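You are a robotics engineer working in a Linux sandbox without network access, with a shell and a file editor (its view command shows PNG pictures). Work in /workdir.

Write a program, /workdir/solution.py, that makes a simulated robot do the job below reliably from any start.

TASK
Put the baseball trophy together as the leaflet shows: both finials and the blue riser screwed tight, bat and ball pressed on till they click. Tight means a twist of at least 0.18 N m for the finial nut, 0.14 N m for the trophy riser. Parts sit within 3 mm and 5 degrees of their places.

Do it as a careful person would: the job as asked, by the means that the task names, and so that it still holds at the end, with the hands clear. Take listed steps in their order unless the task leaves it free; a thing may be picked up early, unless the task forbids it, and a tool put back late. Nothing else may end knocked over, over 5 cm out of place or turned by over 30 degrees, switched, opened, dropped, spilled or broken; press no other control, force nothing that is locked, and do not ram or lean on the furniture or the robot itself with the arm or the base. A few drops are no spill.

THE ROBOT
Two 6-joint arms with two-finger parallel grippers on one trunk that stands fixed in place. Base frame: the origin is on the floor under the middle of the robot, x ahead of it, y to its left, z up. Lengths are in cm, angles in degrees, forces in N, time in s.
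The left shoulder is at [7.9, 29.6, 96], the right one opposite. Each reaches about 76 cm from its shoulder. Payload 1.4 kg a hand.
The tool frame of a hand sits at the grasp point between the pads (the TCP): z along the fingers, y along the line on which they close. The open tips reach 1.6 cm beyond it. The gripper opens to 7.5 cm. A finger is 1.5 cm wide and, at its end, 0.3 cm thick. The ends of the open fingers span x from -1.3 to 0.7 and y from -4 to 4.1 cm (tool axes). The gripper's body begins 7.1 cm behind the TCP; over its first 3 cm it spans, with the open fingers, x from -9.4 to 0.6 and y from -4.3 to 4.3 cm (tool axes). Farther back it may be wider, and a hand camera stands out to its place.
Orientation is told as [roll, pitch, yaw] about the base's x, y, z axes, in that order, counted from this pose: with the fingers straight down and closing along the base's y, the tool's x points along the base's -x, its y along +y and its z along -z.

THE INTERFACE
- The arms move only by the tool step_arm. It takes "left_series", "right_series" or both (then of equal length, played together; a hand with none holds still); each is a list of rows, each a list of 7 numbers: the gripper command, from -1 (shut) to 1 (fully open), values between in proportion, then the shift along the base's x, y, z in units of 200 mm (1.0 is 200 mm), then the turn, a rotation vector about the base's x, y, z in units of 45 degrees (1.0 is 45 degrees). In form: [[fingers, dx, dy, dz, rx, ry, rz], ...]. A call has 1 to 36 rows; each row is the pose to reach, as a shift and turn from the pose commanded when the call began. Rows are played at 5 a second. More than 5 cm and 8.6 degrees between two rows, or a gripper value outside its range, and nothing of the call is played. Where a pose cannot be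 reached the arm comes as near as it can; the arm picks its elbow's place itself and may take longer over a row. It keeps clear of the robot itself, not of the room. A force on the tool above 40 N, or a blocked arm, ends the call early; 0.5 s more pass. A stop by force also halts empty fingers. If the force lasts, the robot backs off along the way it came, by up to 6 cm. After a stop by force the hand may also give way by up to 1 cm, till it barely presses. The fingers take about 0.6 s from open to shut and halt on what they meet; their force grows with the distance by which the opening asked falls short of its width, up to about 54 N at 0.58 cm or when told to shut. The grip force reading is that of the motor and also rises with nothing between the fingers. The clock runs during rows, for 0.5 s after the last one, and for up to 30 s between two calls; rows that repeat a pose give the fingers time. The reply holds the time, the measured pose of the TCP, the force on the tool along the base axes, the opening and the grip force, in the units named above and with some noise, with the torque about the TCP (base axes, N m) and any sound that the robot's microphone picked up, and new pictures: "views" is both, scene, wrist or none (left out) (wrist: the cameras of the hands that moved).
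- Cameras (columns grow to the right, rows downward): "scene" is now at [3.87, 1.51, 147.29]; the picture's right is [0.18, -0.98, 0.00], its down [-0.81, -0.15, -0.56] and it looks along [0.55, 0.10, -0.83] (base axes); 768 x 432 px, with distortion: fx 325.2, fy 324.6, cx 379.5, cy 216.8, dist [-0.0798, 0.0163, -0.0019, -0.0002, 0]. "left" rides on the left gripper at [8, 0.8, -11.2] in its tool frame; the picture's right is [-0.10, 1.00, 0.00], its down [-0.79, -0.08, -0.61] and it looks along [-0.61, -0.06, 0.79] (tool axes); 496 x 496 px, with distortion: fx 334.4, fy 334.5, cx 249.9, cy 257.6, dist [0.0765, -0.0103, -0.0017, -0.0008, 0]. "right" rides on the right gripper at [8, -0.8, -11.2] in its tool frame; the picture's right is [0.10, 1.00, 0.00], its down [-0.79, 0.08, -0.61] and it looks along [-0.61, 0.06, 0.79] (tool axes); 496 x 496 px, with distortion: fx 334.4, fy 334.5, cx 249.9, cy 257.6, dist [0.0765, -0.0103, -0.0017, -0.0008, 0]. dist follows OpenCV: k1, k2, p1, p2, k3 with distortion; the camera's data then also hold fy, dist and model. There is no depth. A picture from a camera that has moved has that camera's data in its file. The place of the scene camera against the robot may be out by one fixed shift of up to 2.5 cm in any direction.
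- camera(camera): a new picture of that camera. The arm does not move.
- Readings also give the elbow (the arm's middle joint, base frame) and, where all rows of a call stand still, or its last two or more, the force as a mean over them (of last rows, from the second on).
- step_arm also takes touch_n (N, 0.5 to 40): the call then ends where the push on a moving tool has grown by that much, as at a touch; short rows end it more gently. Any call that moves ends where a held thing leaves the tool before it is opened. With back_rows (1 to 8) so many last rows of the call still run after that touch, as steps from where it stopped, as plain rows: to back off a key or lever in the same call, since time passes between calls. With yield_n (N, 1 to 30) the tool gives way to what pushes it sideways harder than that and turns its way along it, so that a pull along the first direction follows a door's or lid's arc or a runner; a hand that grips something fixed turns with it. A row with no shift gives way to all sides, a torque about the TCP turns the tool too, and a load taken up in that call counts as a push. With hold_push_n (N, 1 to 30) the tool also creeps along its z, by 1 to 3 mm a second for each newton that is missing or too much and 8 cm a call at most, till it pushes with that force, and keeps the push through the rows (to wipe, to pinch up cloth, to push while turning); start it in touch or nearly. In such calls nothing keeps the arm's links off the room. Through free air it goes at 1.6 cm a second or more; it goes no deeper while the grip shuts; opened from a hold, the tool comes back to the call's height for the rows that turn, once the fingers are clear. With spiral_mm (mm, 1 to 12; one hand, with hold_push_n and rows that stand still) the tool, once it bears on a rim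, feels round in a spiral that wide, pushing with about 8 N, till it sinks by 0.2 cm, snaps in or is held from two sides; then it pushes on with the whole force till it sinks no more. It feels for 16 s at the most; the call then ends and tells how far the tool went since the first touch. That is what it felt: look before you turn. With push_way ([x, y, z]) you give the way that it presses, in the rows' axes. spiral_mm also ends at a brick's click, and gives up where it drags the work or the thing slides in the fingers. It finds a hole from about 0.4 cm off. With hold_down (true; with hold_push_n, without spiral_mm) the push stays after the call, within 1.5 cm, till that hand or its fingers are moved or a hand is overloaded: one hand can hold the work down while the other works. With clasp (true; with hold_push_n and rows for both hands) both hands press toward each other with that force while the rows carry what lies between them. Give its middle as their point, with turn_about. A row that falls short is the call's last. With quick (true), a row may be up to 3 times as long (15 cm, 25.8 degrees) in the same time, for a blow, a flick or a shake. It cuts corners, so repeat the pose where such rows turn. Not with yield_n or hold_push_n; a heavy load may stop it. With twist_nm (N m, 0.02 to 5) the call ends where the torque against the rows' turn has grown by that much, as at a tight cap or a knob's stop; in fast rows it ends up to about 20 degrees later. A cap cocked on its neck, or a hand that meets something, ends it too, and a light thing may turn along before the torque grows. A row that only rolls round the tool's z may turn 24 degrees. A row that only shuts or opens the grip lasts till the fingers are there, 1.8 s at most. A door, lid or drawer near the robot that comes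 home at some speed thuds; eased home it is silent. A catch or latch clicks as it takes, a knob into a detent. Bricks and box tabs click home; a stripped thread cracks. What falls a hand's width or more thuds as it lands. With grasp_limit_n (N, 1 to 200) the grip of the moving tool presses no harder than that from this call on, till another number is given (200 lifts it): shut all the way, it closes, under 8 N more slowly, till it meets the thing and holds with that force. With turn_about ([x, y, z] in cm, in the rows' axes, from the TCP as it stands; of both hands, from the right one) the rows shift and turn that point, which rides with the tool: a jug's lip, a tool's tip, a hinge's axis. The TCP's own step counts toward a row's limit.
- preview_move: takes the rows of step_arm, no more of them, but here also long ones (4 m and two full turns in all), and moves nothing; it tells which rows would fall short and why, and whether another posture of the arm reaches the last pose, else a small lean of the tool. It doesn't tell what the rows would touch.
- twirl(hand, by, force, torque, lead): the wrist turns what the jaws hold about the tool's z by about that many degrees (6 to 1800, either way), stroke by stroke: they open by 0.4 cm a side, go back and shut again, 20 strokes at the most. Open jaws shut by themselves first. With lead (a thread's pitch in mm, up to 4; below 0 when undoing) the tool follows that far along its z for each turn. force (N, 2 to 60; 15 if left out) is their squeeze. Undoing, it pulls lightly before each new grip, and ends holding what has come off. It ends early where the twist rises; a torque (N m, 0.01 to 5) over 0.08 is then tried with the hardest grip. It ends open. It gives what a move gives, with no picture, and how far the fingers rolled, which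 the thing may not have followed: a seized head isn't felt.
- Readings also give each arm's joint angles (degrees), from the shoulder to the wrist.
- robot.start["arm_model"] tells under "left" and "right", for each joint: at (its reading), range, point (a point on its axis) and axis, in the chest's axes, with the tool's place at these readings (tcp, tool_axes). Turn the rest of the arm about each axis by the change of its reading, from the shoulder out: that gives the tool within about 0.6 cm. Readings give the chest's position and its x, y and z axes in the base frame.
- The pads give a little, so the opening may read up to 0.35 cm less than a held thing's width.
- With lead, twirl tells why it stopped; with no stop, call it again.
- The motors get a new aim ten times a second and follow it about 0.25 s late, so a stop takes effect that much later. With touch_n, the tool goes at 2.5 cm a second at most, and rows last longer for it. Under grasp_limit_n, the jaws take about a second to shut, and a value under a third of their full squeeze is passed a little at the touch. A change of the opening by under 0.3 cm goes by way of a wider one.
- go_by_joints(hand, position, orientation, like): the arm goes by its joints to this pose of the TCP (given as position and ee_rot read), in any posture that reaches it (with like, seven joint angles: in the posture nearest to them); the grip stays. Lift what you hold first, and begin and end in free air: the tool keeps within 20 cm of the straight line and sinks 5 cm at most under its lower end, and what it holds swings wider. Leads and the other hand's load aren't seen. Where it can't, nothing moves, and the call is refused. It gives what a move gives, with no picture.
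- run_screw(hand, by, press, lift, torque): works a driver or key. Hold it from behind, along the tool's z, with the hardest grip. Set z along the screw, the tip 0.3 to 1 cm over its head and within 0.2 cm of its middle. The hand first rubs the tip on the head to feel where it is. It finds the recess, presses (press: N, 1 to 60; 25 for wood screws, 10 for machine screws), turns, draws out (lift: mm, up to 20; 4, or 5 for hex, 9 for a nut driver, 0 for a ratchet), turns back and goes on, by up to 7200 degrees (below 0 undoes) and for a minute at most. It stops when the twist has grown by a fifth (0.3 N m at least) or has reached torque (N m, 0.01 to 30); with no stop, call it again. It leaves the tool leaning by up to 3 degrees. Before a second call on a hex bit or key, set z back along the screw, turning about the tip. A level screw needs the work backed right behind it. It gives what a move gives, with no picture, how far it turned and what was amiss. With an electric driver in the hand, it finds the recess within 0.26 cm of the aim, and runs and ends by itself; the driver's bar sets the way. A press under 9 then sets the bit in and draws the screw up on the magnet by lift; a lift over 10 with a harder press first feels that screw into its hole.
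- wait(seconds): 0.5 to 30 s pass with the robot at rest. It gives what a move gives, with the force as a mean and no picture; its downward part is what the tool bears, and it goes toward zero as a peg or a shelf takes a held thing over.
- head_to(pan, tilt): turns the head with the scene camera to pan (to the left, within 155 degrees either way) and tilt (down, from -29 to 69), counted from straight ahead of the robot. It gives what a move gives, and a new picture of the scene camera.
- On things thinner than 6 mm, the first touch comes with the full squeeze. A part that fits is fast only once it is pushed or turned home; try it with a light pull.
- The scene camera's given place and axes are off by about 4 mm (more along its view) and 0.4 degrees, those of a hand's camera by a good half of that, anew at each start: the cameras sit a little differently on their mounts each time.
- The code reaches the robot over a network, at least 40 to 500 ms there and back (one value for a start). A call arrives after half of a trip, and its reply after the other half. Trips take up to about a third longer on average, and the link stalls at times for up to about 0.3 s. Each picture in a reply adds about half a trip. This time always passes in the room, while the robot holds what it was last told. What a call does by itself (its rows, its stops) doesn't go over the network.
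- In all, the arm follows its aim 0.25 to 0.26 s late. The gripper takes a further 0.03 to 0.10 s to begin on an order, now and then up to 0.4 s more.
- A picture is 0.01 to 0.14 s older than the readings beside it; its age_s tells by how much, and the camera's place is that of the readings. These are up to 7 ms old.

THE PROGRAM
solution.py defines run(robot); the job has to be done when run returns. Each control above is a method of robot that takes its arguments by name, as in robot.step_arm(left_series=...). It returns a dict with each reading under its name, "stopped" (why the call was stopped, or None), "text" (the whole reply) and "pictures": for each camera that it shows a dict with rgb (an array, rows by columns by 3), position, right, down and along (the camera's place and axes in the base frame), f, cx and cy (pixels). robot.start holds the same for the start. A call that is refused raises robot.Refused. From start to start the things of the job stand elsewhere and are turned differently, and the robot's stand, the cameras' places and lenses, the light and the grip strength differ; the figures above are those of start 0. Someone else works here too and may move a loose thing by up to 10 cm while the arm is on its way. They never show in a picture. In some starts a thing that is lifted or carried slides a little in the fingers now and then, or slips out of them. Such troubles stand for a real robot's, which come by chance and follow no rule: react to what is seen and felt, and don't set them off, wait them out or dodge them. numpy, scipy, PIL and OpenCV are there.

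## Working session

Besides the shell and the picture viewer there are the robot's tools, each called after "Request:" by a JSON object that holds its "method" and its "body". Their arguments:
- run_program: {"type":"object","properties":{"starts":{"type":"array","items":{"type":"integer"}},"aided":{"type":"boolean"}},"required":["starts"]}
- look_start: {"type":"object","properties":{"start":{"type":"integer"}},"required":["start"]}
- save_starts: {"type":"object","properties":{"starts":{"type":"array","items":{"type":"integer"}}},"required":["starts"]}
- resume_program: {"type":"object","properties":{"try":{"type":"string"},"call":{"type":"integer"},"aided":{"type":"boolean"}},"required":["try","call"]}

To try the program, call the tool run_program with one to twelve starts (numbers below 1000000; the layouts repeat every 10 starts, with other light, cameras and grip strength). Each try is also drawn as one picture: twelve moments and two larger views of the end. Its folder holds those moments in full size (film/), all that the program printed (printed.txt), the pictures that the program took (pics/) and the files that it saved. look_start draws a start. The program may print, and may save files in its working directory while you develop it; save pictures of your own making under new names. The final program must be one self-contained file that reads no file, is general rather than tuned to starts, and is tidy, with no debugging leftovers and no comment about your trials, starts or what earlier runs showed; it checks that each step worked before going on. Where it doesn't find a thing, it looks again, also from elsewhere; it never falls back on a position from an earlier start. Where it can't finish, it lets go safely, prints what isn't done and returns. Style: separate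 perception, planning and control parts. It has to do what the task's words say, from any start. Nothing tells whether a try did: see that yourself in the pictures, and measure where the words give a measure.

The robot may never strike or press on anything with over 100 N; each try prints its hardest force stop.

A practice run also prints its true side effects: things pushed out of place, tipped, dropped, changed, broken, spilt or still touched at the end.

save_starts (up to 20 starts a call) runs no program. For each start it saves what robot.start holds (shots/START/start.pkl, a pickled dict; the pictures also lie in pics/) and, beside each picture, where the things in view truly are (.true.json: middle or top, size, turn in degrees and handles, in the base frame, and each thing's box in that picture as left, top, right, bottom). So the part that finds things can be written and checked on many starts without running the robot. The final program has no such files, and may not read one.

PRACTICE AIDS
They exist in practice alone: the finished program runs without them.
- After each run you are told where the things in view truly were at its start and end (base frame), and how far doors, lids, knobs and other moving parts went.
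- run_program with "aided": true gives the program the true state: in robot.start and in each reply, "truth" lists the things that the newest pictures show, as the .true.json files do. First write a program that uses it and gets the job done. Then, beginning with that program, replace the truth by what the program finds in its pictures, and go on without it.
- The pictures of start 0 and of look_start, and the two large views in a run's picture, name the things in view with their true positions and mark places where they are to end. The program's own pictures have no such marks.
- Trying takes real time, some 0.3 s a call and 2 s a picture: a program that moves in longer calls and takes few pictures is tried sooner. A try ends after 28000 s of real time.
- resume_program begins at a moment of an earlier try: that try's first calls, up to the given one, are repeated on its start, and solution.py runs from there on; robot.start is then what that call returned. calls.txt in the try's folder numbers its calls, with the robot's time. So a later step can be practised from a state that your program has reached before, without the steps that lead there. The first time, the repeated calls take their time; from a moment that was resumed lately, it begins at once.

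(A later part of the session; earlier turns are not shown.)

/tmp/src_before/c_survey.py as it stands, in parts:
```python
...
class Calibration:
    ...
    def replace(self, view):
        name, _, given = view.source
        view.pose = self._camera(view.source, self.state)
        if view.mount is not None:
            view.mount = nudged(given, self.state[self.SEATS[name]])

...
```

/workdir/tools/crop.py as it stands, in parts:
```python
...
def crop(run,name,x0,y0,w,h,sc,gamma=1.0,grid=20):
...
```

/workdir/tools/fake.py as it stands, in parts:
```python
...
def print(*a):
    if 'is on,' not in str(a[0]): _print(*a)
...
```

View /workdir/view/a.png

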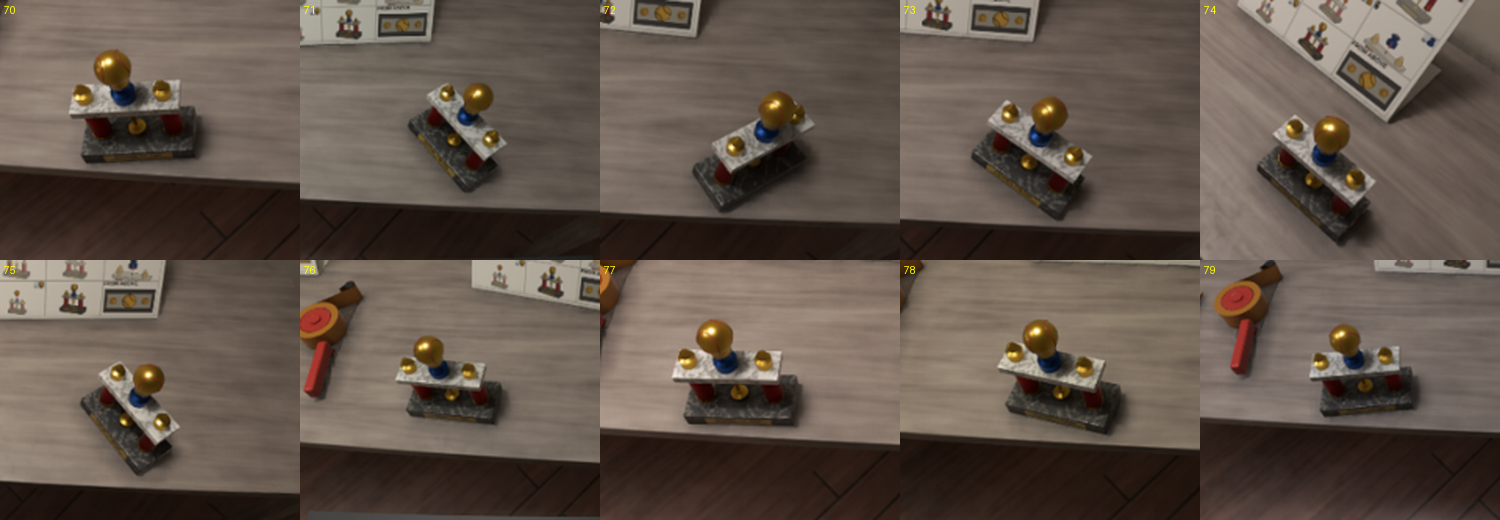

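Request:
{"method": "run_program", "body": {"starts": [180,281,382,483,584,685,786,887,988,1089]}}

```text
start 180: the program ran to its end; ended at 1174 s after 494 calls; force stops 0; side effects: none; picture: runs/035_start180/film.png
truly, at the start (base frame, cm): trophy base middle [59.4, 12.3, 81.0], turned -102.0 degrees; trophy column middle [45.0, 34.1, 78.0], turned -166.0 degrees; trophy column middle [51.3, 22.0, 78.0], turned 153.0 degrees; marble slab middle [68.0, 34.7, 75.3], turned -88.0 degrees; little bat middle [46.3, 0.9, 77.6], turned 12.0 degrees; finial nut middle [40.2, -5.2, 75.7], turned -127.0 degrees; finial nut middle [45.5, -15.2, 75.7], turned -163.0 degrees; trophy riser middle [70.1, -11.5, 76.2], turned -113.0 degrees; trophy ball middle [41.6, 7.9, 76.9], turned 23.0 degrees
truly, at the end (base frame, cm): trophy base middle [44.1, 24.4, 81.0], turned -87.0 degrees; trophy column middle [43.7, 30.2, 81.2], turned -177.0 degrees; trophy column middle [44.4, 18.6, 81.2], turned 150.0 degrees; marble slab middle [44.1, 24.4, 86.5], turned -86.0 degrees; little bat middle [44.1, 24.4, 80.8], turned 45.0 degrees; finial nut middle [43.7, 30.2, 88.3], turned -97.0 degrees; finial nut middle [44.4, 18.6, 88.3], turned -150.0 degrees; trophy riser middle [44.1, 24.4, 88.8], turned -58.0 degrees; trophy ball middle [44.1, 24.4, 93.1], turned 28.0 degrees
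truly, parts that move: brown carton right bottom flap turns from 90 (shut) to 0 (open) degrees: -0 at the start, -0 to -0 on the way, -0 at the end; brown carton right wall turns from 90 (shut) to 0 (open) degrees: 2 at the start, 2 to 2 on the way, 2 at the end; brown carton back bottom flap turns from 90 (shut) to 0 (open) degrees: 0 at the start, 0 to 0 on the way, 0 at the end
the bat is on, 0.06 cm from home by the camera
the column is on, 0.02 cm from home by the camera
the column is on, 0.00 cm from home by the camera
the slab is on, 0.00 cm from home by the camera
the finial is on, 0.02 cm from home by the camera
the finial is on, 0.00 cm from home by the camera
the riser is on, 0.00 cm from home by the camera
the ball is on, 0.08 cm from home by the camera
the trophy is put together

start 281: the program ran to its end; ended at 1154 s after 513 calls; force stops 0; side effects: none; picture: runs/035_start281/film.png
truly, at the start (base frame, cm): trophy base middle [39.2, -11.9, 81.0], turned -135.0 degrees; trophy column middle [46.2, 0.4, 78.0], turned 140.0 degrees; trophy column middle [47.2, 18.9, 78.0], turned 130.0 degrees; marble slab middle [60.0, 13.9, 75.3], turned 43.0 degrees; little bat middle [32.4, 4.5, 77.6], turned -156.0 degrees; finial nut middle [49.4, -16.1, 75.7], turned 46.0 degrees; finial nut middle [55.8, -22.5, 75.7], turned -157.0 degrees; trophy riser middle [40.8, 8.8, 76.2], turned -168.0 degrees; trophy ball middle [61.1, -32.6, 76.9], turned 73.0 degrees; brown carton right bottom flap middle [44.7, 63.5, 74.4], turned to -0.0 degrees (shut 90.0, open 0.0); red tape gun middle [56.8, 40.1, 76.9], turned 7.0 degrees; brown carton back bottom flap middle [44.5, 67.0, 75.1], turned to 0.0 degrees (shut 90.0, open 0.0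); brown carton right wall middle [53.7, 62.9, 74.4], turned to 2.0 degrees (shut 90.0, open 0.0); brown carton back wall middle [53.9, 66.5, 75.1], turned to 178.0 degrees (shut 90.0, open 0.0)
truly, at the end (base frame, cm): trophy base middle [41.0, -26.5, 81.0], turned -144.0 degrees; trophy column middle [45.7, -23.1, 81.2], turned 100.0 degrees; trophy column middle [36.2, -29.9, 81.2], turned 69.0 degrees; marble slab middle [41.0, -26.5, 86.5], turned 36.0 degrees; little bat middle [41.0, -26.5, 80.8], turned 104.0 degrees; finial nut middle [45.7, -23.2, 88.3], turned -51.0 degrees; finial nut middle [36.3, -29.9, 88.3], turned 98.0 degrees; trophy riser middle [41.0, -26.5, 88.8], turned 105.0 degrees; trophy ball middle [41.0, -26.5, 93.1], turned 47.0 degrees; brown carton right bottom flap middle [44.7, 63.5, 74.4], turned to -0.0 degrees (shut 90.0, open 0.0); brown carton back bottom flap middle [44.5, 67.0, 75.1], turned to 0.0 degrees (shut 90.0, open 0.0); brown carton right wall middle [53.7, 62.9, 74.4], turned to 2.0 degrees (shut 90.0, open 0.0); brown carton back wall middle [53.9, 66.5, 75.1], turned to 178.0 degrees (shut 90.0, open 0.0)
truly, parts that move: brown carton right bottom flap turns from 90 (shut) to 0 (open) degrees: -0 at the start, -0 to -0 on the way, -0 at the end; brown carton back bottom flap turns from 90 (shut) to 0 (open) degrees: 0 at the start, 0 to 0 on the way, 0 at the end; brown carton right wall turns from 90 (shut) to 0 (open) degrees: 2 at the start, 2 to 2 on the way, 2 at the end; brown carton back wall turns from 90 (shut) to 0 (open) degrees: 178 at the start, 178 to 178 on the way, 178 at the end; brown carton front bottom flap turns from 90 (shut) to 0 (open) degrees: 0 at the start, 0 to 0 on the way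, 0 at the end
the bat is on, 0.03 cm from home by the camera
the column is on, 0.04 cm from home by the camera
the column is too far for that hold
the column is on, 0.08 cm from home by the camera
the slab is not where it was seen
the slab is on, 0.00 cm from home by the camera
the finial is on, 0.04 cm from home by the camera
the finial is on, 0.04 cm from home by the camera
the riser is on, 0.00 cm from home by the camera
the ball is on, 0.05 cm from home by the camera
the trophy is put together

start 382: the program ran to its end; ended at 1605 s after 595 calls; force stops 0; side effects: none; picture: runs/035_start382/film.png
truly, at the start (base frame, cm): trophy base middle [46.8, 16.6, 81.0], turned 131.0 degrees; trophy column middle [52.5, -5.7, 78.0], turned 10.0 degrees; trophy column middle [44.6, 38.5, 78.0], turned -49.0 degrees; marble slab middle [61.8, 25.1, 75.3], turned -147.0 degrees; little bat middle [47.6, 32.1, 77.6], turned 96.0 degrees; finial nut middle [63.0, -12.3, 75.7], turned -106.0 degrees; finial nut middle [47.2, 0.1, 75.7], turned -60.0 degrees; trophy riser middle [39.5, -16.0, 76.2], turned -20.0 degrees; trophy ball middle [51.1, -16.3, 76.9], turned -98.0 degrees
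truly, at the end (base frame, cm): trophy base middle [40.8, -33.5, 81.0], turned 123.0 degrees; trophy column middle [43.9, -38.4, 81.2], turned -40.0 degrees; trophy column middle [37.6, -28.6, 81.2], turned -118.0 degrees; marble slab middle [40.7, -33.4, 86.5], turned -58.0 degrees; finial nut middle [37.6, -28.6, 88.3], turned -137.0 degrees; finial nut middle [43.9, -38.4, 88.3], turned -94.0 degrees; trophy riser middle [40.7, -33.4, 88.8], turned -35.0 degrees; trophy ball middle [40.7, -33.4, 93.1], turned -84.0 degrees
truly, parts that move: brown carton right bottom flap turns from 90 (shut) to 0 (open) degrees: -0 at the start, -0 to -0 on the way, -0 at the end; brown carton right wall turns from 90 (shut) to 0 (open) degrees: 2 at the start, 2 to 2 on the way, 2 at the end
the bat is on, 0.06 cm from home by the camera
the column is on, 0.03 cm from home by the camera
the column is on, 0.02 cm from home by the camera
the slab is on, 0.00 cm from home by the camera
the finial is on, 0.11 cm from home by the camera
the finial is on, 0.08 cm from home by the camera
the riser is on, 0.02 cm from home by the camera
the ball is on, 0.04 cm from home by the camera
the trophy is put together

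start 483: the program ran to its end; ended at 1289 s after 538 calls; force stops 0; side effects: none; picture: runs/035_start483/film.png
truly, at the start (base frame, cm): trophy base middle [44.9, 1.7, 81.0], turned -133.0 degrees; trophy column middle [33.2, 1.9, 78.0], turned 74.0 degrees; trophy column middle [50.0, 15.5, 78.0], turned 94.0 degrees; marble slab middle [65.5, 25.9, 75.3], turned -133.0 degrees; little bat middle [48.3, -14.5, 77.6], turned -71.0 degrees; finial nut middle [43.8, -11.5, 75.7], turned -23.0 degrees; finial nut middle [50.9, -19.7, 75.7], turned -153.0 degrees; trophy riser middle [34.4, -15.0, 76.2], turned -138.0 degrees; trophy ball middle [58.2, -22.7, 76.9], turned -81.0 degrees; red tape gun middle [56.8, 47.2, 76.9], turned 7.0 degrees; brown carton right bottom flap middle [44.7, 70.5, 74.4], turned to -0.0 degrees (shut 90.0, open 0.0); brown carton back bottom flap middle [44.5, 74.1, 75.1], turned to 0.0 degrees (shut 90.0, open 0.0); brown carton right wall middle [53.7, 70.0, 74.4], turned to 2.0 degrees (shut 90.0, open 0.0); brown carton back wall middle [53.9, 73.5, 75.1], turned to 178.0 degrees (shut 90.0, open 0.0)
truly, at the end (base frame, cm): trophy base middle [39.2, -18.5, 81.0], turned -129.0 degrees; trophy column middle [42.8, -14.1, 81.2], turned 33.0 degrees; trophy column middle [35.4, -23.0, 81.2], turned 49.0 degrees; marble slab middle [39.1, -18.3, 86.5], turned -129.0 degrees; little bat middle [39.2, -18.5, 80.8], turned -130.0 degrees; finial nut middle [42.8, -14.0, 88.3], turned -108.0 degrees; finial nut middle [35.5, -23.0, 88.3], turned 133.0 degrees; trophy riser middle [39.1, -18.3, 88.8], turned -172.0 degrees; trophy ball middle [39.1, -18.3, 93.1], turned -106.0 degrees; brown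 carton right bottom flap middle [44.7, 70.5, 74.4], turned to -0.0 degrees (shut 90.0, open 0.0); brown carton back bottom flap middle [44.5, 74.1, 75.1], turned to 0.0 degrees (shut 90.0, open 0.0)
truly, parts that move: brown carton right bottom flap turns from 90 (shut) to 0 (open) degrees: -0 at the start, -0 to -0 on the way, -0 at the end; brown carton back bottom flap turns from 90 (shut) to 0 (open) degrees: 0 at the start, 0 to 0 on the way, 0 at the end; brown carton right wall turns from 90 (shut) to 0 (open) degrees: 2 at the start, 2 to 2 on the way, 2 at the end; brown carton back wall turns from 90 (shut) to 0 (open) degrees: 178 at the start, 178 to 178 on the way, 178 at the end; brown carton right top flap turns from 90 (shut) to 0 (open) degrees: -0 at the start, -0 to -0 on the way, -0 at the end
the finial is not where it was seen
the bat is on, 0.02 cm from home by the camera
the column is on, 0.05 cm from home by the camera
the column is on, 0.05 cm from home by the camera
the slab is on, 0.00 cm from home by the camera
the finial is on, 0.10 cm from home by the camera
the finial is on, 0.03 cm from home by the camera
the riser is on, 0.02 cm from home by the camera
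the ball is on, 0.10 cm from home by the camera
the trophy is put together

start 584: the program ran to its end; ended at 1260 s after 525 calls; force stops 0; side effects: none; picture: runs/035_start584/film.png
truly, at the start (base frame, cm): trophy base middle [53.7, -1.7, 81.0], turned -135.0 degrees; trophy column middle [50.0, 13.7, 78.0], turned -172.0 degrees; trophy column middle [57.1, 14.7, 78.0], turned 78.0 degrees; marble slab middle [74.6, 1.8, 75.3], turned -7.0 degrees; little bat middle [42.3, 13.9, 77.6], turned -167.0 degrees; finial nut middle [37.1, 6.1, 75.7], turned 67.0 degrees; finial nut middle [32.2, -0.8, 75.7], turned -121.0 degrees; trophy riser middle [41.3, -32.9, 76.2], turned -83.0 degrees; trophy ball middle [41.2, -24.6, 76.9], turned 138.0 degrees
truly, at the end (base frame, cm): trophy base middle [36.8, -17.6, 81.0], turned -158.0 degrees; trophy column middle [42.1, -15.5, 81.2], turned -180.0 degrees; trophy column middle [31.4, -19.8, 81.2], turned 46.0 degrees; marble slab middle [36.8, -17.5, 86.5], turned -158.0 degrees; little bat middle [36.8, -17.6, 80.8], turned 80.0 degrees; finial nut middle [42.2, -15.4, 88.3], turned 87.0 degrees; finial nut middle [31.4, -19.8, 88.3], turned -105.0 degrees; trophy riser middle [36.8, -17.5, 88.8], turned -75.0 degrees; trophy ball middle [36.8, -17.5, 93.1], turned 70.0 degrees
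the trophy is not where it was
the bat is on, 0.09 cm from home by the camera
the column is on, 0.03 cm from home by the camera
the column is on, 0.03 cm from home by the camera
the slab slid in the fingers
the slab is on, 0.00 cm from home by the camera
the finial is on, 0.14 cm from home by the camera
the finial is on, 0.13 cm from home by the camera
the riser is on, 0.00 cm from home by the camera
the ball is on, 0.05 cm from home by the camera
the trophy is put together

start 685: the program ran to its end; ended at 1392 s after 516 calls; force stops 0; side effects: none; picture: runs/035_start685/film.png
truly, at the start (base frame, cm): trophy base middle [37.2, -7.6, 81.0], turned -136.0 degrees; trophy column middle [34.2, 4.1, 78.0], turned -110.0 degrees; trophy column middle [50.0, 2.2, 78.0], turned -32.0 degrees; marble slab middle [60.3, 19.0, 75.3], turned 67.0 degrees; little bat middle [44.5, 4.8, 77.6], turned 21.0 degrees; finial nut middle [44.8, -18.3, 75.7], turned 73.0 degrees; finial nut middle [30.3, -22.6, 75.7], turned 17.0 degrees; trophy riser middle [34.0, -37.7, 76.2], turned 45.0 degrees; trophy ball middle [46.2, -28.9, 76.9], turned -175.0 degrees; red tape gun middle [53.3, 43.7, 76.9], turned 7.0 degrees; brown carton right bottom flap middle [41.2, 67.0, 74.4], turned to -0.0 degrees (shut 90.0, open 0.0); brown carton back bottom flap middle [41.0, 70.5, 75.1], turned to 0.0 degrees (shut 90.0, open 0.0); brown carton right wall middle [50.2, 66.5, 74.4], turned to 2.0 degrees (shut 90.0, open 0.0); brown carton back wall middle [50.4, 70.0, 75.1], turned to 178.0 degrees (shut 90.0, open 0.0)
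truly, at the end (base frame, cm): trophy base middle [36.0, -14.6, 81.0], turned -149.0 degrees; trophy column middle [40.9, -11.6, 81.2], turned -140.0 degrees; trophy column middle [30.9, -17.6, 81.2], turned -47.0 degrees; marble slab middle [35.9, -14.6, 86.5], turned 31.0 degrees; little bat middle [36.0, -14.6, 80.8], turned 52.0 degrees; finial nut middle [41.0, -11.6, 88.3], turned 52.0 degrees; finial nut middle [31.0, -17.6, 88.3], turned -55.0 degrees; trophy riser middle [35.9, -14.6, 88.8], turned 31.0 degrees; trophy ball middle [35.9, -14.6, 93.1], turned 156.0 degrees; brown carton right bottom flap middle [41.2, 67.0, 74.4], turned to -0.0 degrees (shut 90.0, open 0.0); brown carton back bottom flap middle [41.0, 70.5, 75.1], turned to 0.0 degrees (shut 90.0, open 0.0); brown carton right wall middle [50.2, 66.5, 74.4], turned to 2.0 degrees (shut 90.0, open 0.0); red tape gun middle [53.3, 43.7, 76.9], turned 7.0 degrees; brown carton back wall middle [50.4, 70.0, 75.1], turned to 178.0 degrees (shut 90.0, open 0.0)
truly, parts that move: brown carton right bottom flap turns from 90 (shut) to 0 (open) degrees: -0 at the start, -0 to -0 on the way, -0 at the end; brown carton back bottom flap turns from 90 (shut) to 0 (open) degrees: 0 at the start, 0 to 0 on the way, 0 at the end; brown carton right wall turns from 90 (shut) to 0 (open) degrees: 2 at the start, 2 to 2 on the way, 2 at the end; brown carton back wall turns from 90 (shut) to 0 (open) degrees: 178 at the start, 178 to 178 on the way, 178 at the end; brown carton right top flap turns from 90 (shut) to 0 (open) degrees: -0 at the start, -0 to -0 on the way, -0 at the end
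the bat is on, 0.00 cm from home by the camera
the column is on, 0.06 cm from home by the camera
the column is on, 0.04 cm from home by the camera
the slab slipped out of the fingers
the slab is on, 0.00 cm from home by the camera
the finial is on, 0.05 cm from home by the camera
the finial is on, 0.00 cm from home by the camera
the riser is on, 0.03 cm from home by the camera
the ball is on, 0.07 cm from home by the camera
the trophy is put together

start 786: the program ran to its end; ended at 1137 s after 490 calls; force stops 0; side effects: none; picture: runs/035_start786/film.png
truly, at the start (base frame, cm): trophy base middle [52.8, 15.0, 81.0], turned -104.0 degrees; trophy column middle [37.6, 7.5, 78.0], turned -30.0 degrees; trophy column middle [44.2, 44.7, 78.0], turned -42.0 degrees; marble slab middle [37.5, 30.7, 75.3], turned 95.0 degrees; little bat middle [42.1, 1.0, 77.6], turned -45.0 degrees; finial nut middle [49.0, -16.0, 75.7], turned 122.0 degrees; finial nut middle [35.0, 13.9, 75.7], turned 81.0 degrees; trophy riser middle [42.6, -7.4, 76.2], turned 150.0 degrees; trophy ball middle [54.9, -19.9, 76.9], turned -46.0 degrees
truly, at the end (base frame, cm): trophy base middle [41.3, 26.4, 81.0], turned -95.0 degrees; trophy column middle [41.7, 32.2, 81.2], turned 10.0 degrees; trophy column middle [40.8, 20.7, 81.2], turned -78.0 degrees; marble slab middle [41.3, 26.4, 86.5], turned 85.0 degrees; little bat middle [41.3, 26.4, 80.8], turned -20.0 degrees; finial nut middle [40.8, 20.6, 88.3], turned 133.0 degrees; finial nut middle [41.8, 32.2, 88.3], turned 134.0 degrees; trophy riser middle [41.3, 26.4, 88.8], turned -170.0 degrees; trophy ball middle [41.3, 26.4, 93.1], turned 32.0 degrees
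truly, parts that move: brown carton right top flap turns from 90 (shut) to 0 (open) degrees: -0 at the start, -0 to -0 on the way, -0 at the end; brown carton right wall turns from 90 (shut) to 0 (open) degrees: 2 at the start, 2 to 2 on the way, 2 at the end; brown carton right bottom flap turns from 90 (shut) to 0 (open) degrees: -0 at the start, -0 to -0 on the way, -0 at the end; brown carton back bottom flap turns from 90 (shut) to 0 (open) degrees: 0 at the start, 0 to 0 on the way, 0 at the end; brown carton back wall turns from 90 (shut) to 0 (open) degrees: 178 at the start, 178 to 178 on the way, 178 at the end
the bat is on, 0.04 cm from home by the camera
the column is on, 0.03 cm from home by the camera
the column is on, 0.01 cm from home by the camera
the slab is not where it was seen
the slab is on, 0.00 cm from home by the camera
the finial is on, 0.03 cm from home by the camera
the finial is on, 0.00 cm from home by the camera
the riser is on, 0.04 cm from home by the camera
the ball is on, 0.09 cm from home by the camera
the trophy is put together

start 887: the program ran to its end; ended at 1138 s after 505 calls; force stops 0; side effects: none; picture: runs/035_start887/film.png
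truly, at the start (base frame, cm): trophy base middle [58.9, 4.4, 81.0], turned -99.0 degrees; trophy column middle [40.4, 24.7, 78.0], turned 17.0 degrees; trophy column middle [49.2, 23.0, 78.0], turned 37.0 degrees; marble slab middle [59.3, 25.7, 75.3], turned 128.0 degrees; little bat middle [40.5, -4.0, 77.6], turned 16.0 degrees; finial nut middle [55.5, -17.8, 75.7], turned 155.0 degrees; finial nut middle [45.6, -7.4, 75.7], turned 118.0 degrees; trophy riser middle [44.8, 8.6, 76.2], turned -177.0 degrees; trophy ball middle [66.2, -28.5, 76.9], turned 44.0 degrees
truly, at the end (base frame, cm): trophy base middle [43.7, 22.4, 81.0], turned -89.0 degrees; trophy column middle [43.7, 16.6, 81.2], turned 7.0 degrees; trophy column middle [43.5, 28.3, 81.2], turned 44.0 degrees; marble slab middle [43.6, 22.4, 86.5], turned 91.0 degrees; little bat middle [43.7, 22.4, 80.8], turned 48.0 degrees; finial nut middle [43.8, 16.6, 88.3], turned 173.0 degrees; finial nut middle [43.6, 28.2, 88.3], turned 148.0 degrees; trophy riser middle [43.6, 22.4, 88.8], turned 124.0 degrees; trophy ball middle [43.6, 22.4, 93.1], turned 116.0 degrees
truly, parts that move: brown carton right bottom flap turns from 90 (shut) to 0 (open) degrees: -0 at the start, -0 to -0 on the way, -0 at the end; brown carton right wall turns from 90 (shut) to 0 (open) degrees: 2 at the start, 2 to 2 on the way, 2 at the end; brown carton back bottom flap turns from 90 (shut) to 0 (open) degrees: 0 at the start, 0 to 0 on the way, 0 at the end; brown carton right top flap turns from 90 (shut) to 0 (open) degrees: -0 at the start, -0 to -0 on the way, -0 at the end; brown carton back wall turns from 90 (shut) to 0 (open) degrees: 178 at the start, 178 to 178 on the way, 178 at the end; brown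 carton back top flap turns from 90 (shut) to 0 (open) degrees: 0 at the start, 0 to 0 on the way, 0 at the end
the bat is on, 0.02 cm from home by the camera
the column is on, 0.02 cm from home by the camera
the column is on, 0.00 cm from home by the camera
the slab is on, 0.00 cm from home by the camera
the finial is on, 0.00 cm from home by the camera
the finial is on, 0.10 cm from home by the camera
the riser is on, 0.02 cm from home by the camera
the ball is on, 0.12 cm from home by the camera
the trophy is put together

start 988: the program ran to its end; ended at 1277 s after 521 calls; force stops 0; side effects: none; picture: runs/035_start988/film.png
truly, at the start (base frame, cm): trophy base middle [55.8, 13.1, 81.0], turned -104.0 degrees; trophy column middle [57.6, 30.5, 78.0], turned 20.0 degrees; trophy column middle [52.7, 35.7, 78.0], turned 6.0 degrees; marble slab middle [71.9, 38.5, 75.3], turned -102.0 degrees; little bat middle [42.7, 16.9, 77.6], turned 98.0 degrees; finial nut middle [59.7, -8.0, 75.7], turned 1.0 degrees; finial nut middle [58.2, -22.6, 75.7], turned 144.0 degrees; trophy riser middle [49.6, -1.5, 76.2], turned 28.0 degrees; trophy ball middle [48.3, -20.7, 76.9], turned 30.0 degrees
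truly, at the end (base frame, cm): trophy base middle [44.4, 18.7, 81.0], turned -93.0 degrees; trophy column middle [44.6, 24.4, 81.2], turned 17.0 degrees; trophy column middle [44.1, 12.8, 81.2], turned -12.0 degrees; marble slab middle [44.4, 18.5, 86.5], turned -93.0 degrees; little bat middle [44.4, 18.7, 80.8], turned 121.0 degrees; finial nut middle [44.7, 24.5, 88.3], turned 45.0 degrees; finial nut middle [44.2, 12.9, 88.3], turned 145.0 degrees; trophy riser middle [44.4, 18.5, 88.8], turned 40.0 degrees; trophy ball middle [44.4, 18.5, 93.1], turned 77.0 degrees
truly, parts that move: brown carton right bottom flap turns from 90 (shut) to 0 (open) degrees: -0 at the start, -0 to -0 on the way, -0 at the end; brown carton right wall turns from 90 (shut) to 0 (open) degrees: 2 at the start, 2 to 2 on the way, 2 at the end; brown carton back bottom flap turns from 90 (shut) to 0 (open) degrees: 0 at the start, 0 to 0 on the way, 0 at the end; brown carton back wall turns from 90 (shut) to 0 (open) degrees: 178 at the start, 178 to 178 on the way, 178 at the end; brown carton right top flap turns from 90 (shut) to 0 (open) degrees: -0 at the start, -0 to -0 on the way, -0 at the end
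the bat is on, 0.05 cm from home by the camera
the column is on, 0.03 cm from home by the camera
the column is on, 0.02 cm from home by the camera
the slab slipped out of the fingers
the slab is on, 0.00 cm from home by the camera
the finial is on, 0.01 cm from home by the camera
the finial is on, 0.09 cm from home by the camera
the riser is on, 0.02 cm from home by the camera
the ball is on, 0.06 cm from home by the camera
the trophy is put together

start 1089: the program ran to its end; ended at 1389 s after 549 calls; force stops 0; side effects: none; picture: runs/035_start1089/film.png
truly, at the start (base frame, cm): trophy base middle [62.2, 9.1, 81.0], turned -101.0 degrees; trophy column middle [43.0, 7.8, 78.0], turned -172.0 degrees; trophy column middle [41.7, 26.2, 78.0], turned 154.0 degrees; marble slab middle [54.5, 24.5, 75.3], turned 63.0 degrees; little bat middle [42.2, 18.1, 77.6], turned -123.0 degrees; finial nut middle [52.1, -6.1, 75.7], turned 35.0 degrees; finial nut middle [43.7, -20.6, 75.7], turned -83.0 degrees; trophy riser middle [55.5, -10.4, 76.2], turned 18.0 degrees; trophy ball middle [50.3, -25.8, 76.9], turned 139.0 degrees
truly, at the end (base frame, cm): trophy base middle [44.6, 23.3, 81.0], turned -90.0 degrees; trophy column middle [44.6, 29.0, 81.2], turned -143.0 degrees; trophy column middle [44.5, 17.5, 81.2], turned 148.0 degrees; marble slab middle [44.7, 23.1, 86.5], turned 90.0 degrees; little bat middle [44.6, 23.3, 80.8], turned -113.0 degrees; finial nut middle [44.7, 29.1, 88.3], turned 46.0 degrees; finial nut middle [44.6, 17.5, 88.3], turned -71.0 degrees; trophy riser middle [44.7, 23.1, 88.8], turned 57.0 degrees; trophy ball middle [44.7, 23.1, 93.1], turned -151.0 degrees
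truly, parts that move: brown carton right wall turns from 90 (shut) to 0 (open) degrees: 2 at the start, 2 to 2 on the way, 2 at the end; brown carton right top flap turns from 90 (shut) to 0 (open) degrees: -0 at the start, -0 to -0 on the way, -0 at the end; brown carton right bottom flap turns from 90 (shut) to 0 (open) degrees: -0 at the start, -0 to -0 on the way, -0 at the end; brown carton back wall turns from 90 (shut) to 0 (open) degrees: 178 at the start, 178 to 178 on the way, 178 at the end; brown carton back top flap turns from 90 (shut) to 0 (open) degrees: 0 at the start, 0 to 0 on the way, 0 at the end; brown carton back bottom flap turns from 90 (shut) to 0 (open) degrees: 0 at the start, 0 to 0 on the way, 0 at the end
the bat is on, 0.06 cm from home by the camera
the column is on, 0.02 cm from home by the camera
the column is on, 0.03 cm from home by the camera
the slab is on, 0.00 cm from home by the camera
the finial is on, 0.18 cm from home by the camera
the finial is too far for that hold
the finial is on, 0.17 cm from home by the camera
the riser is on, 0.00 cm from home by the camera
the ball is on, 0.07 cm from home by the camera
the trophy is put together
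```

```bash
cd /workdir; cmp solution.py runs/035_start382/solution.py && echo same; python3 - <<'E'
from PIL import Image, ImageDraw
import glob
W=Image.new('RGB',(5*300,2*260))
for k,s in enumerate([180,281,382,483,584,685,786,887,988,1089]):
    f=sorted(glob.glob(f'runs/035_start{s}/film/11_*'))[0]
    im=Image.open(f).convert('RGB')
    w,h=im.size
    left = s%10 in (0,6,7,8,9)
    cx=int(w*(0.37 if left else 0.64)); cy=int(h*0.56)
    c=im.crop((cx-int(w*.15),cy-int(w*.13),cx+int(w*.15),cy+int(w*.13))).resize((300,260),Image.LANCZOS)
    ImageDraw.Draw(c).text((4,4),str(s),fill='yellow')
    W.paste(c,((k%5)*300,(k//5)*260))
W.save('view/a.png')
E
ls runs/035_start382/pics | grep png | tail -14 | tr '\n' ' '; ls runs/035_start382/pics | grep -c png
```

```text
same
619_right.png 623_right.png 625_right.png 627_right.png 629_right.png 631_right.png 633_right.png 635_right.png 637_right.png 639_right.png 641_right.png 643_right.png 645_right.png 650_right.png 160
```

View /workdir/view/a.png

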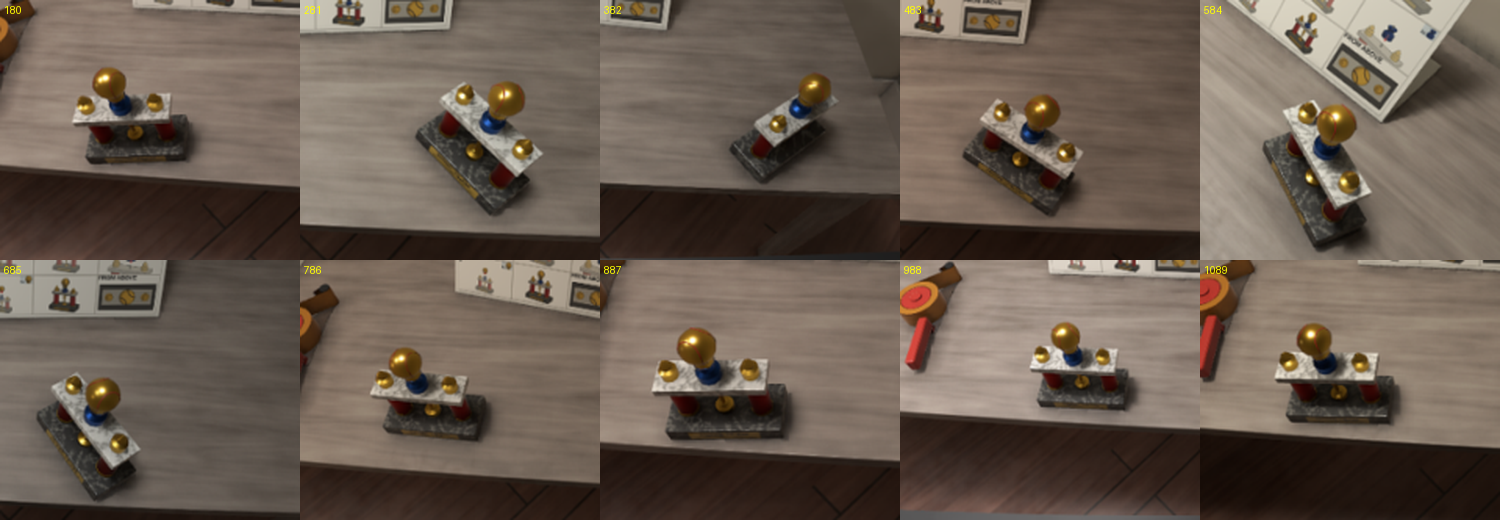

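```bash
cd /workdir; python3 - <<'E'
from PIL import Image, ImageDraw
import glob,os
fs=sorted(glob.glob('runs/035_start382/pics/*_right.png'))
fs=[f for f in fs if int(os.path.basename(f)[:3])>200]
pick=fs[::max(1,len(fs)//11)][:11]+[fs[-1]]
W=Image.new('RGB',(4*360,3*360))
for k,f in enumerate(pick):
    c=Image.open(f).convert('RGB').resize((360,360))
    ImageDraw.Draw(c).text((4,4),os.path.basename(f),fill='yellow')
    W.paste(c,((k%4)*360,(k//4)*360))
W.save('view/a.png')
E
```

```text
(no output)
```

View /workdir/view/a.png

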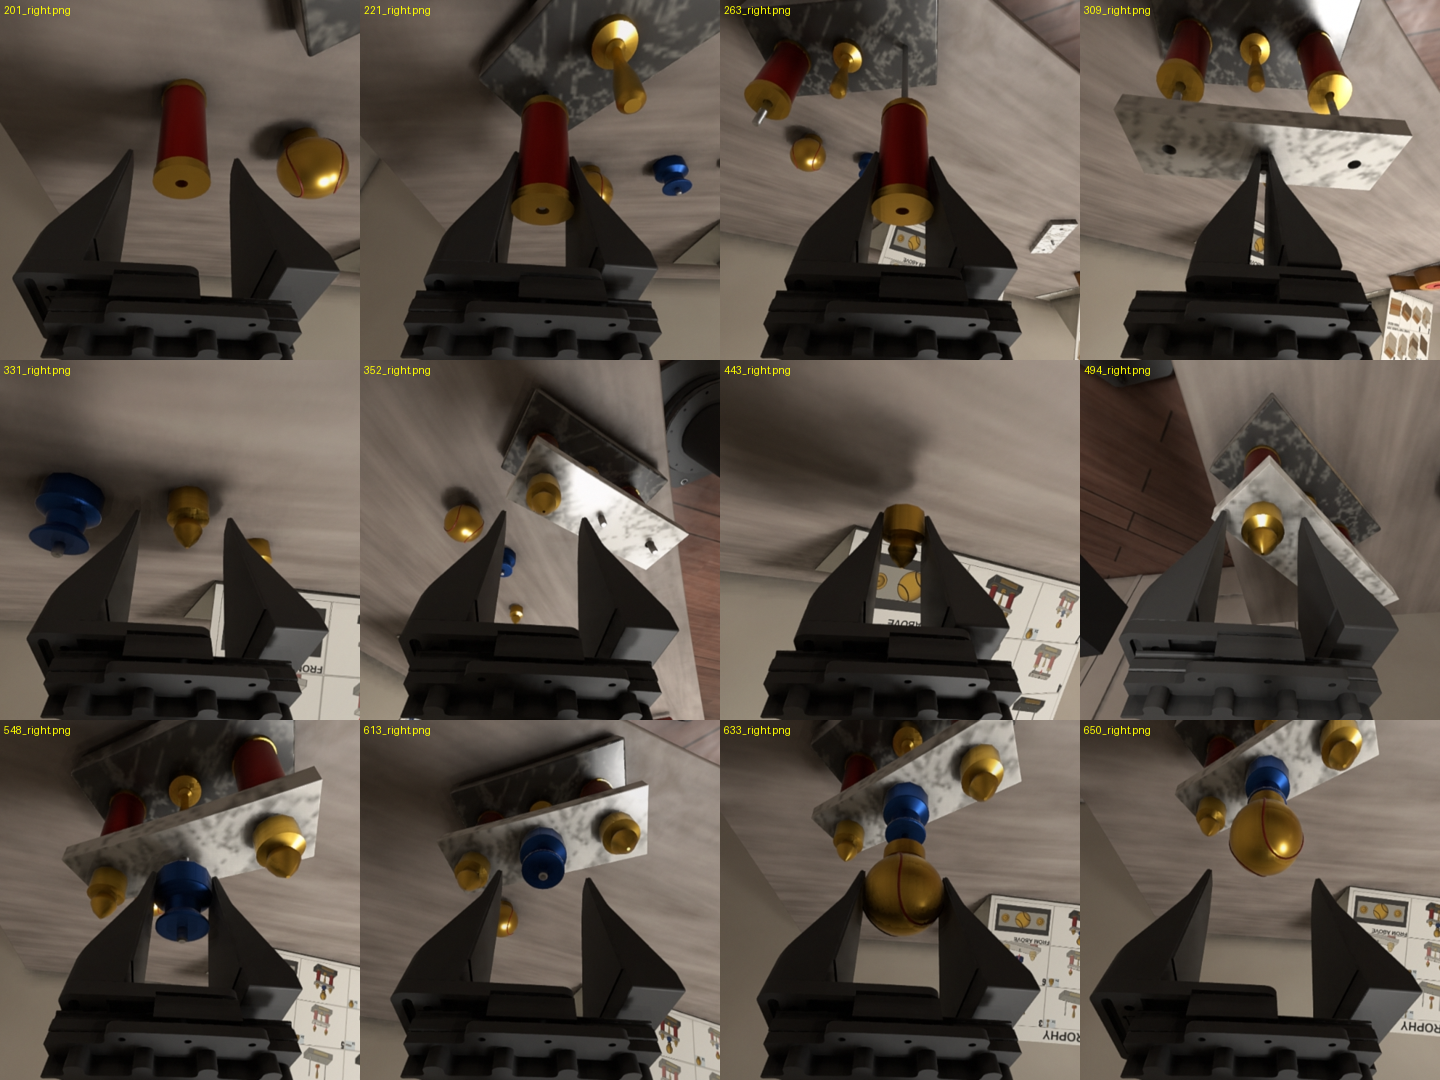

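```bash
cd /workdir; python3 - <<'E'
from PIL import Image, ImageDraw
import glob,os
for s in (685,988):
    fs=sorted(glob.glob(f'runs/035_start{s}/pics/*.png'))
    print(s,' '.join(os.path.basename(f)[:-4].replace('_scene','S').replace('_left','L').replace('_right','R') for f in fs if 100<int(os.path.basename(f)[:3])<290))
E
```

```text
685 102R 106R 109S 111R 114R 118R 121R 123R 125R 127R 130R 132R 134R 139R 141S 143R 145R 150R 152R 154R 157R 159R 161R 163R 166R 170R 172S 174L 176L 179L 181L 184L 192L 201S 203L 205L 212L 214L 222S 224R 226R 231R 234R 236R 238R 240R 242R 244R 246R 249R 251R 253R 257R 259S 261R 264R 268R 270R 273R 275R 277R 279R 281R 285R 288R
988 101L 103L 106L 108L 112L 115S 117L 119L 124L 126L 129L 131L 133L 135L 138L 140L 144L 147S 149L 152L 158L 167S 169L 172L 178L 180L 182L 184L 187L 189L 191L 195L 198S 201L 203L 209L 211L 218S 220L 222L 226L 229L 231L 233L 235L 239L 242L 244L 264L 282L
```

```bash
cd /workdir; python3 - <<'E'
from PIL import Image, ImageDraw
import glob,os
sel=[(685,n) for n in (184,192,201,205,212,214,222,226,231,246,253,257)]+[(988,n) for n in (152,158,167,172,178,180,182,184,187,189,191,195)]
W=Image.new('RGB',(6*260,4*260))
for k,(s,n) in enumerate(sel):
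    f=glob.glob(f'runs/035_start{s}/pics/{n:03d}_*.png')[0]
    c=Image.open(f).convert('RGB')
    if 'scene' in f: c=c.crop((190,40,560,410))
    c=c.resize((260,260))
    ImageDraw.Draw(c).text((4,4),f'{s} {os.path.basename(f)}',fill='yellow')
    W.paste(c,((k%6)*260,(k//6)*260))
W.save('view/a.png')
E
```

```text
(no output)
```

View /workdir/view/a.png

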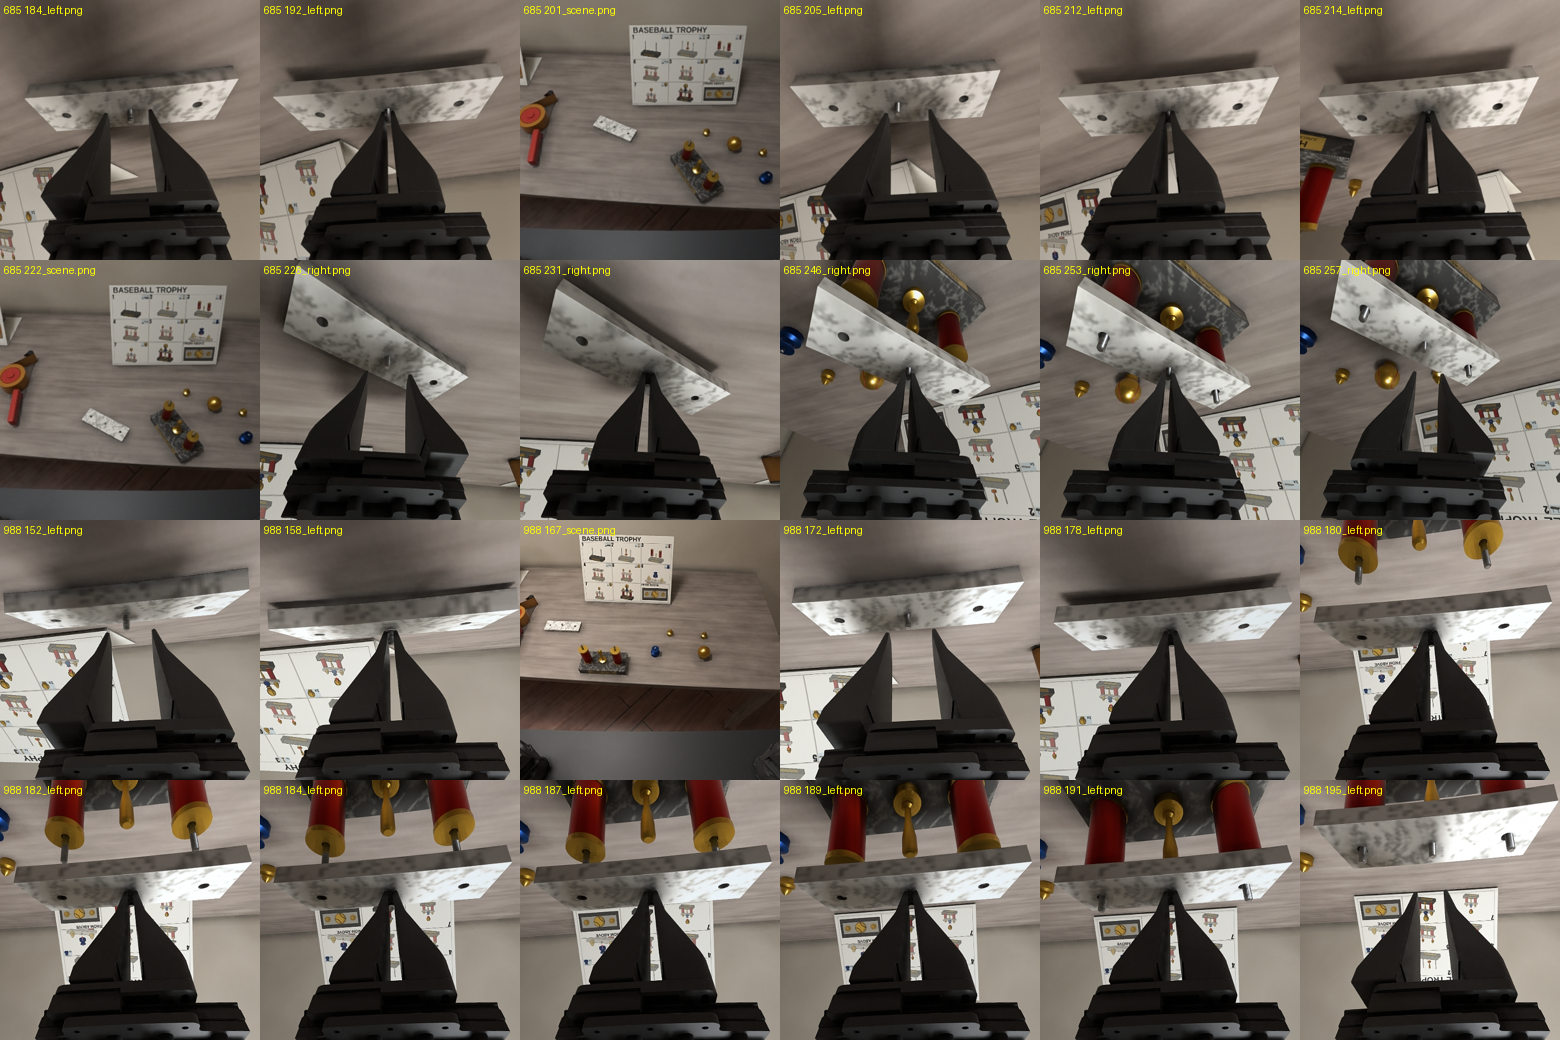

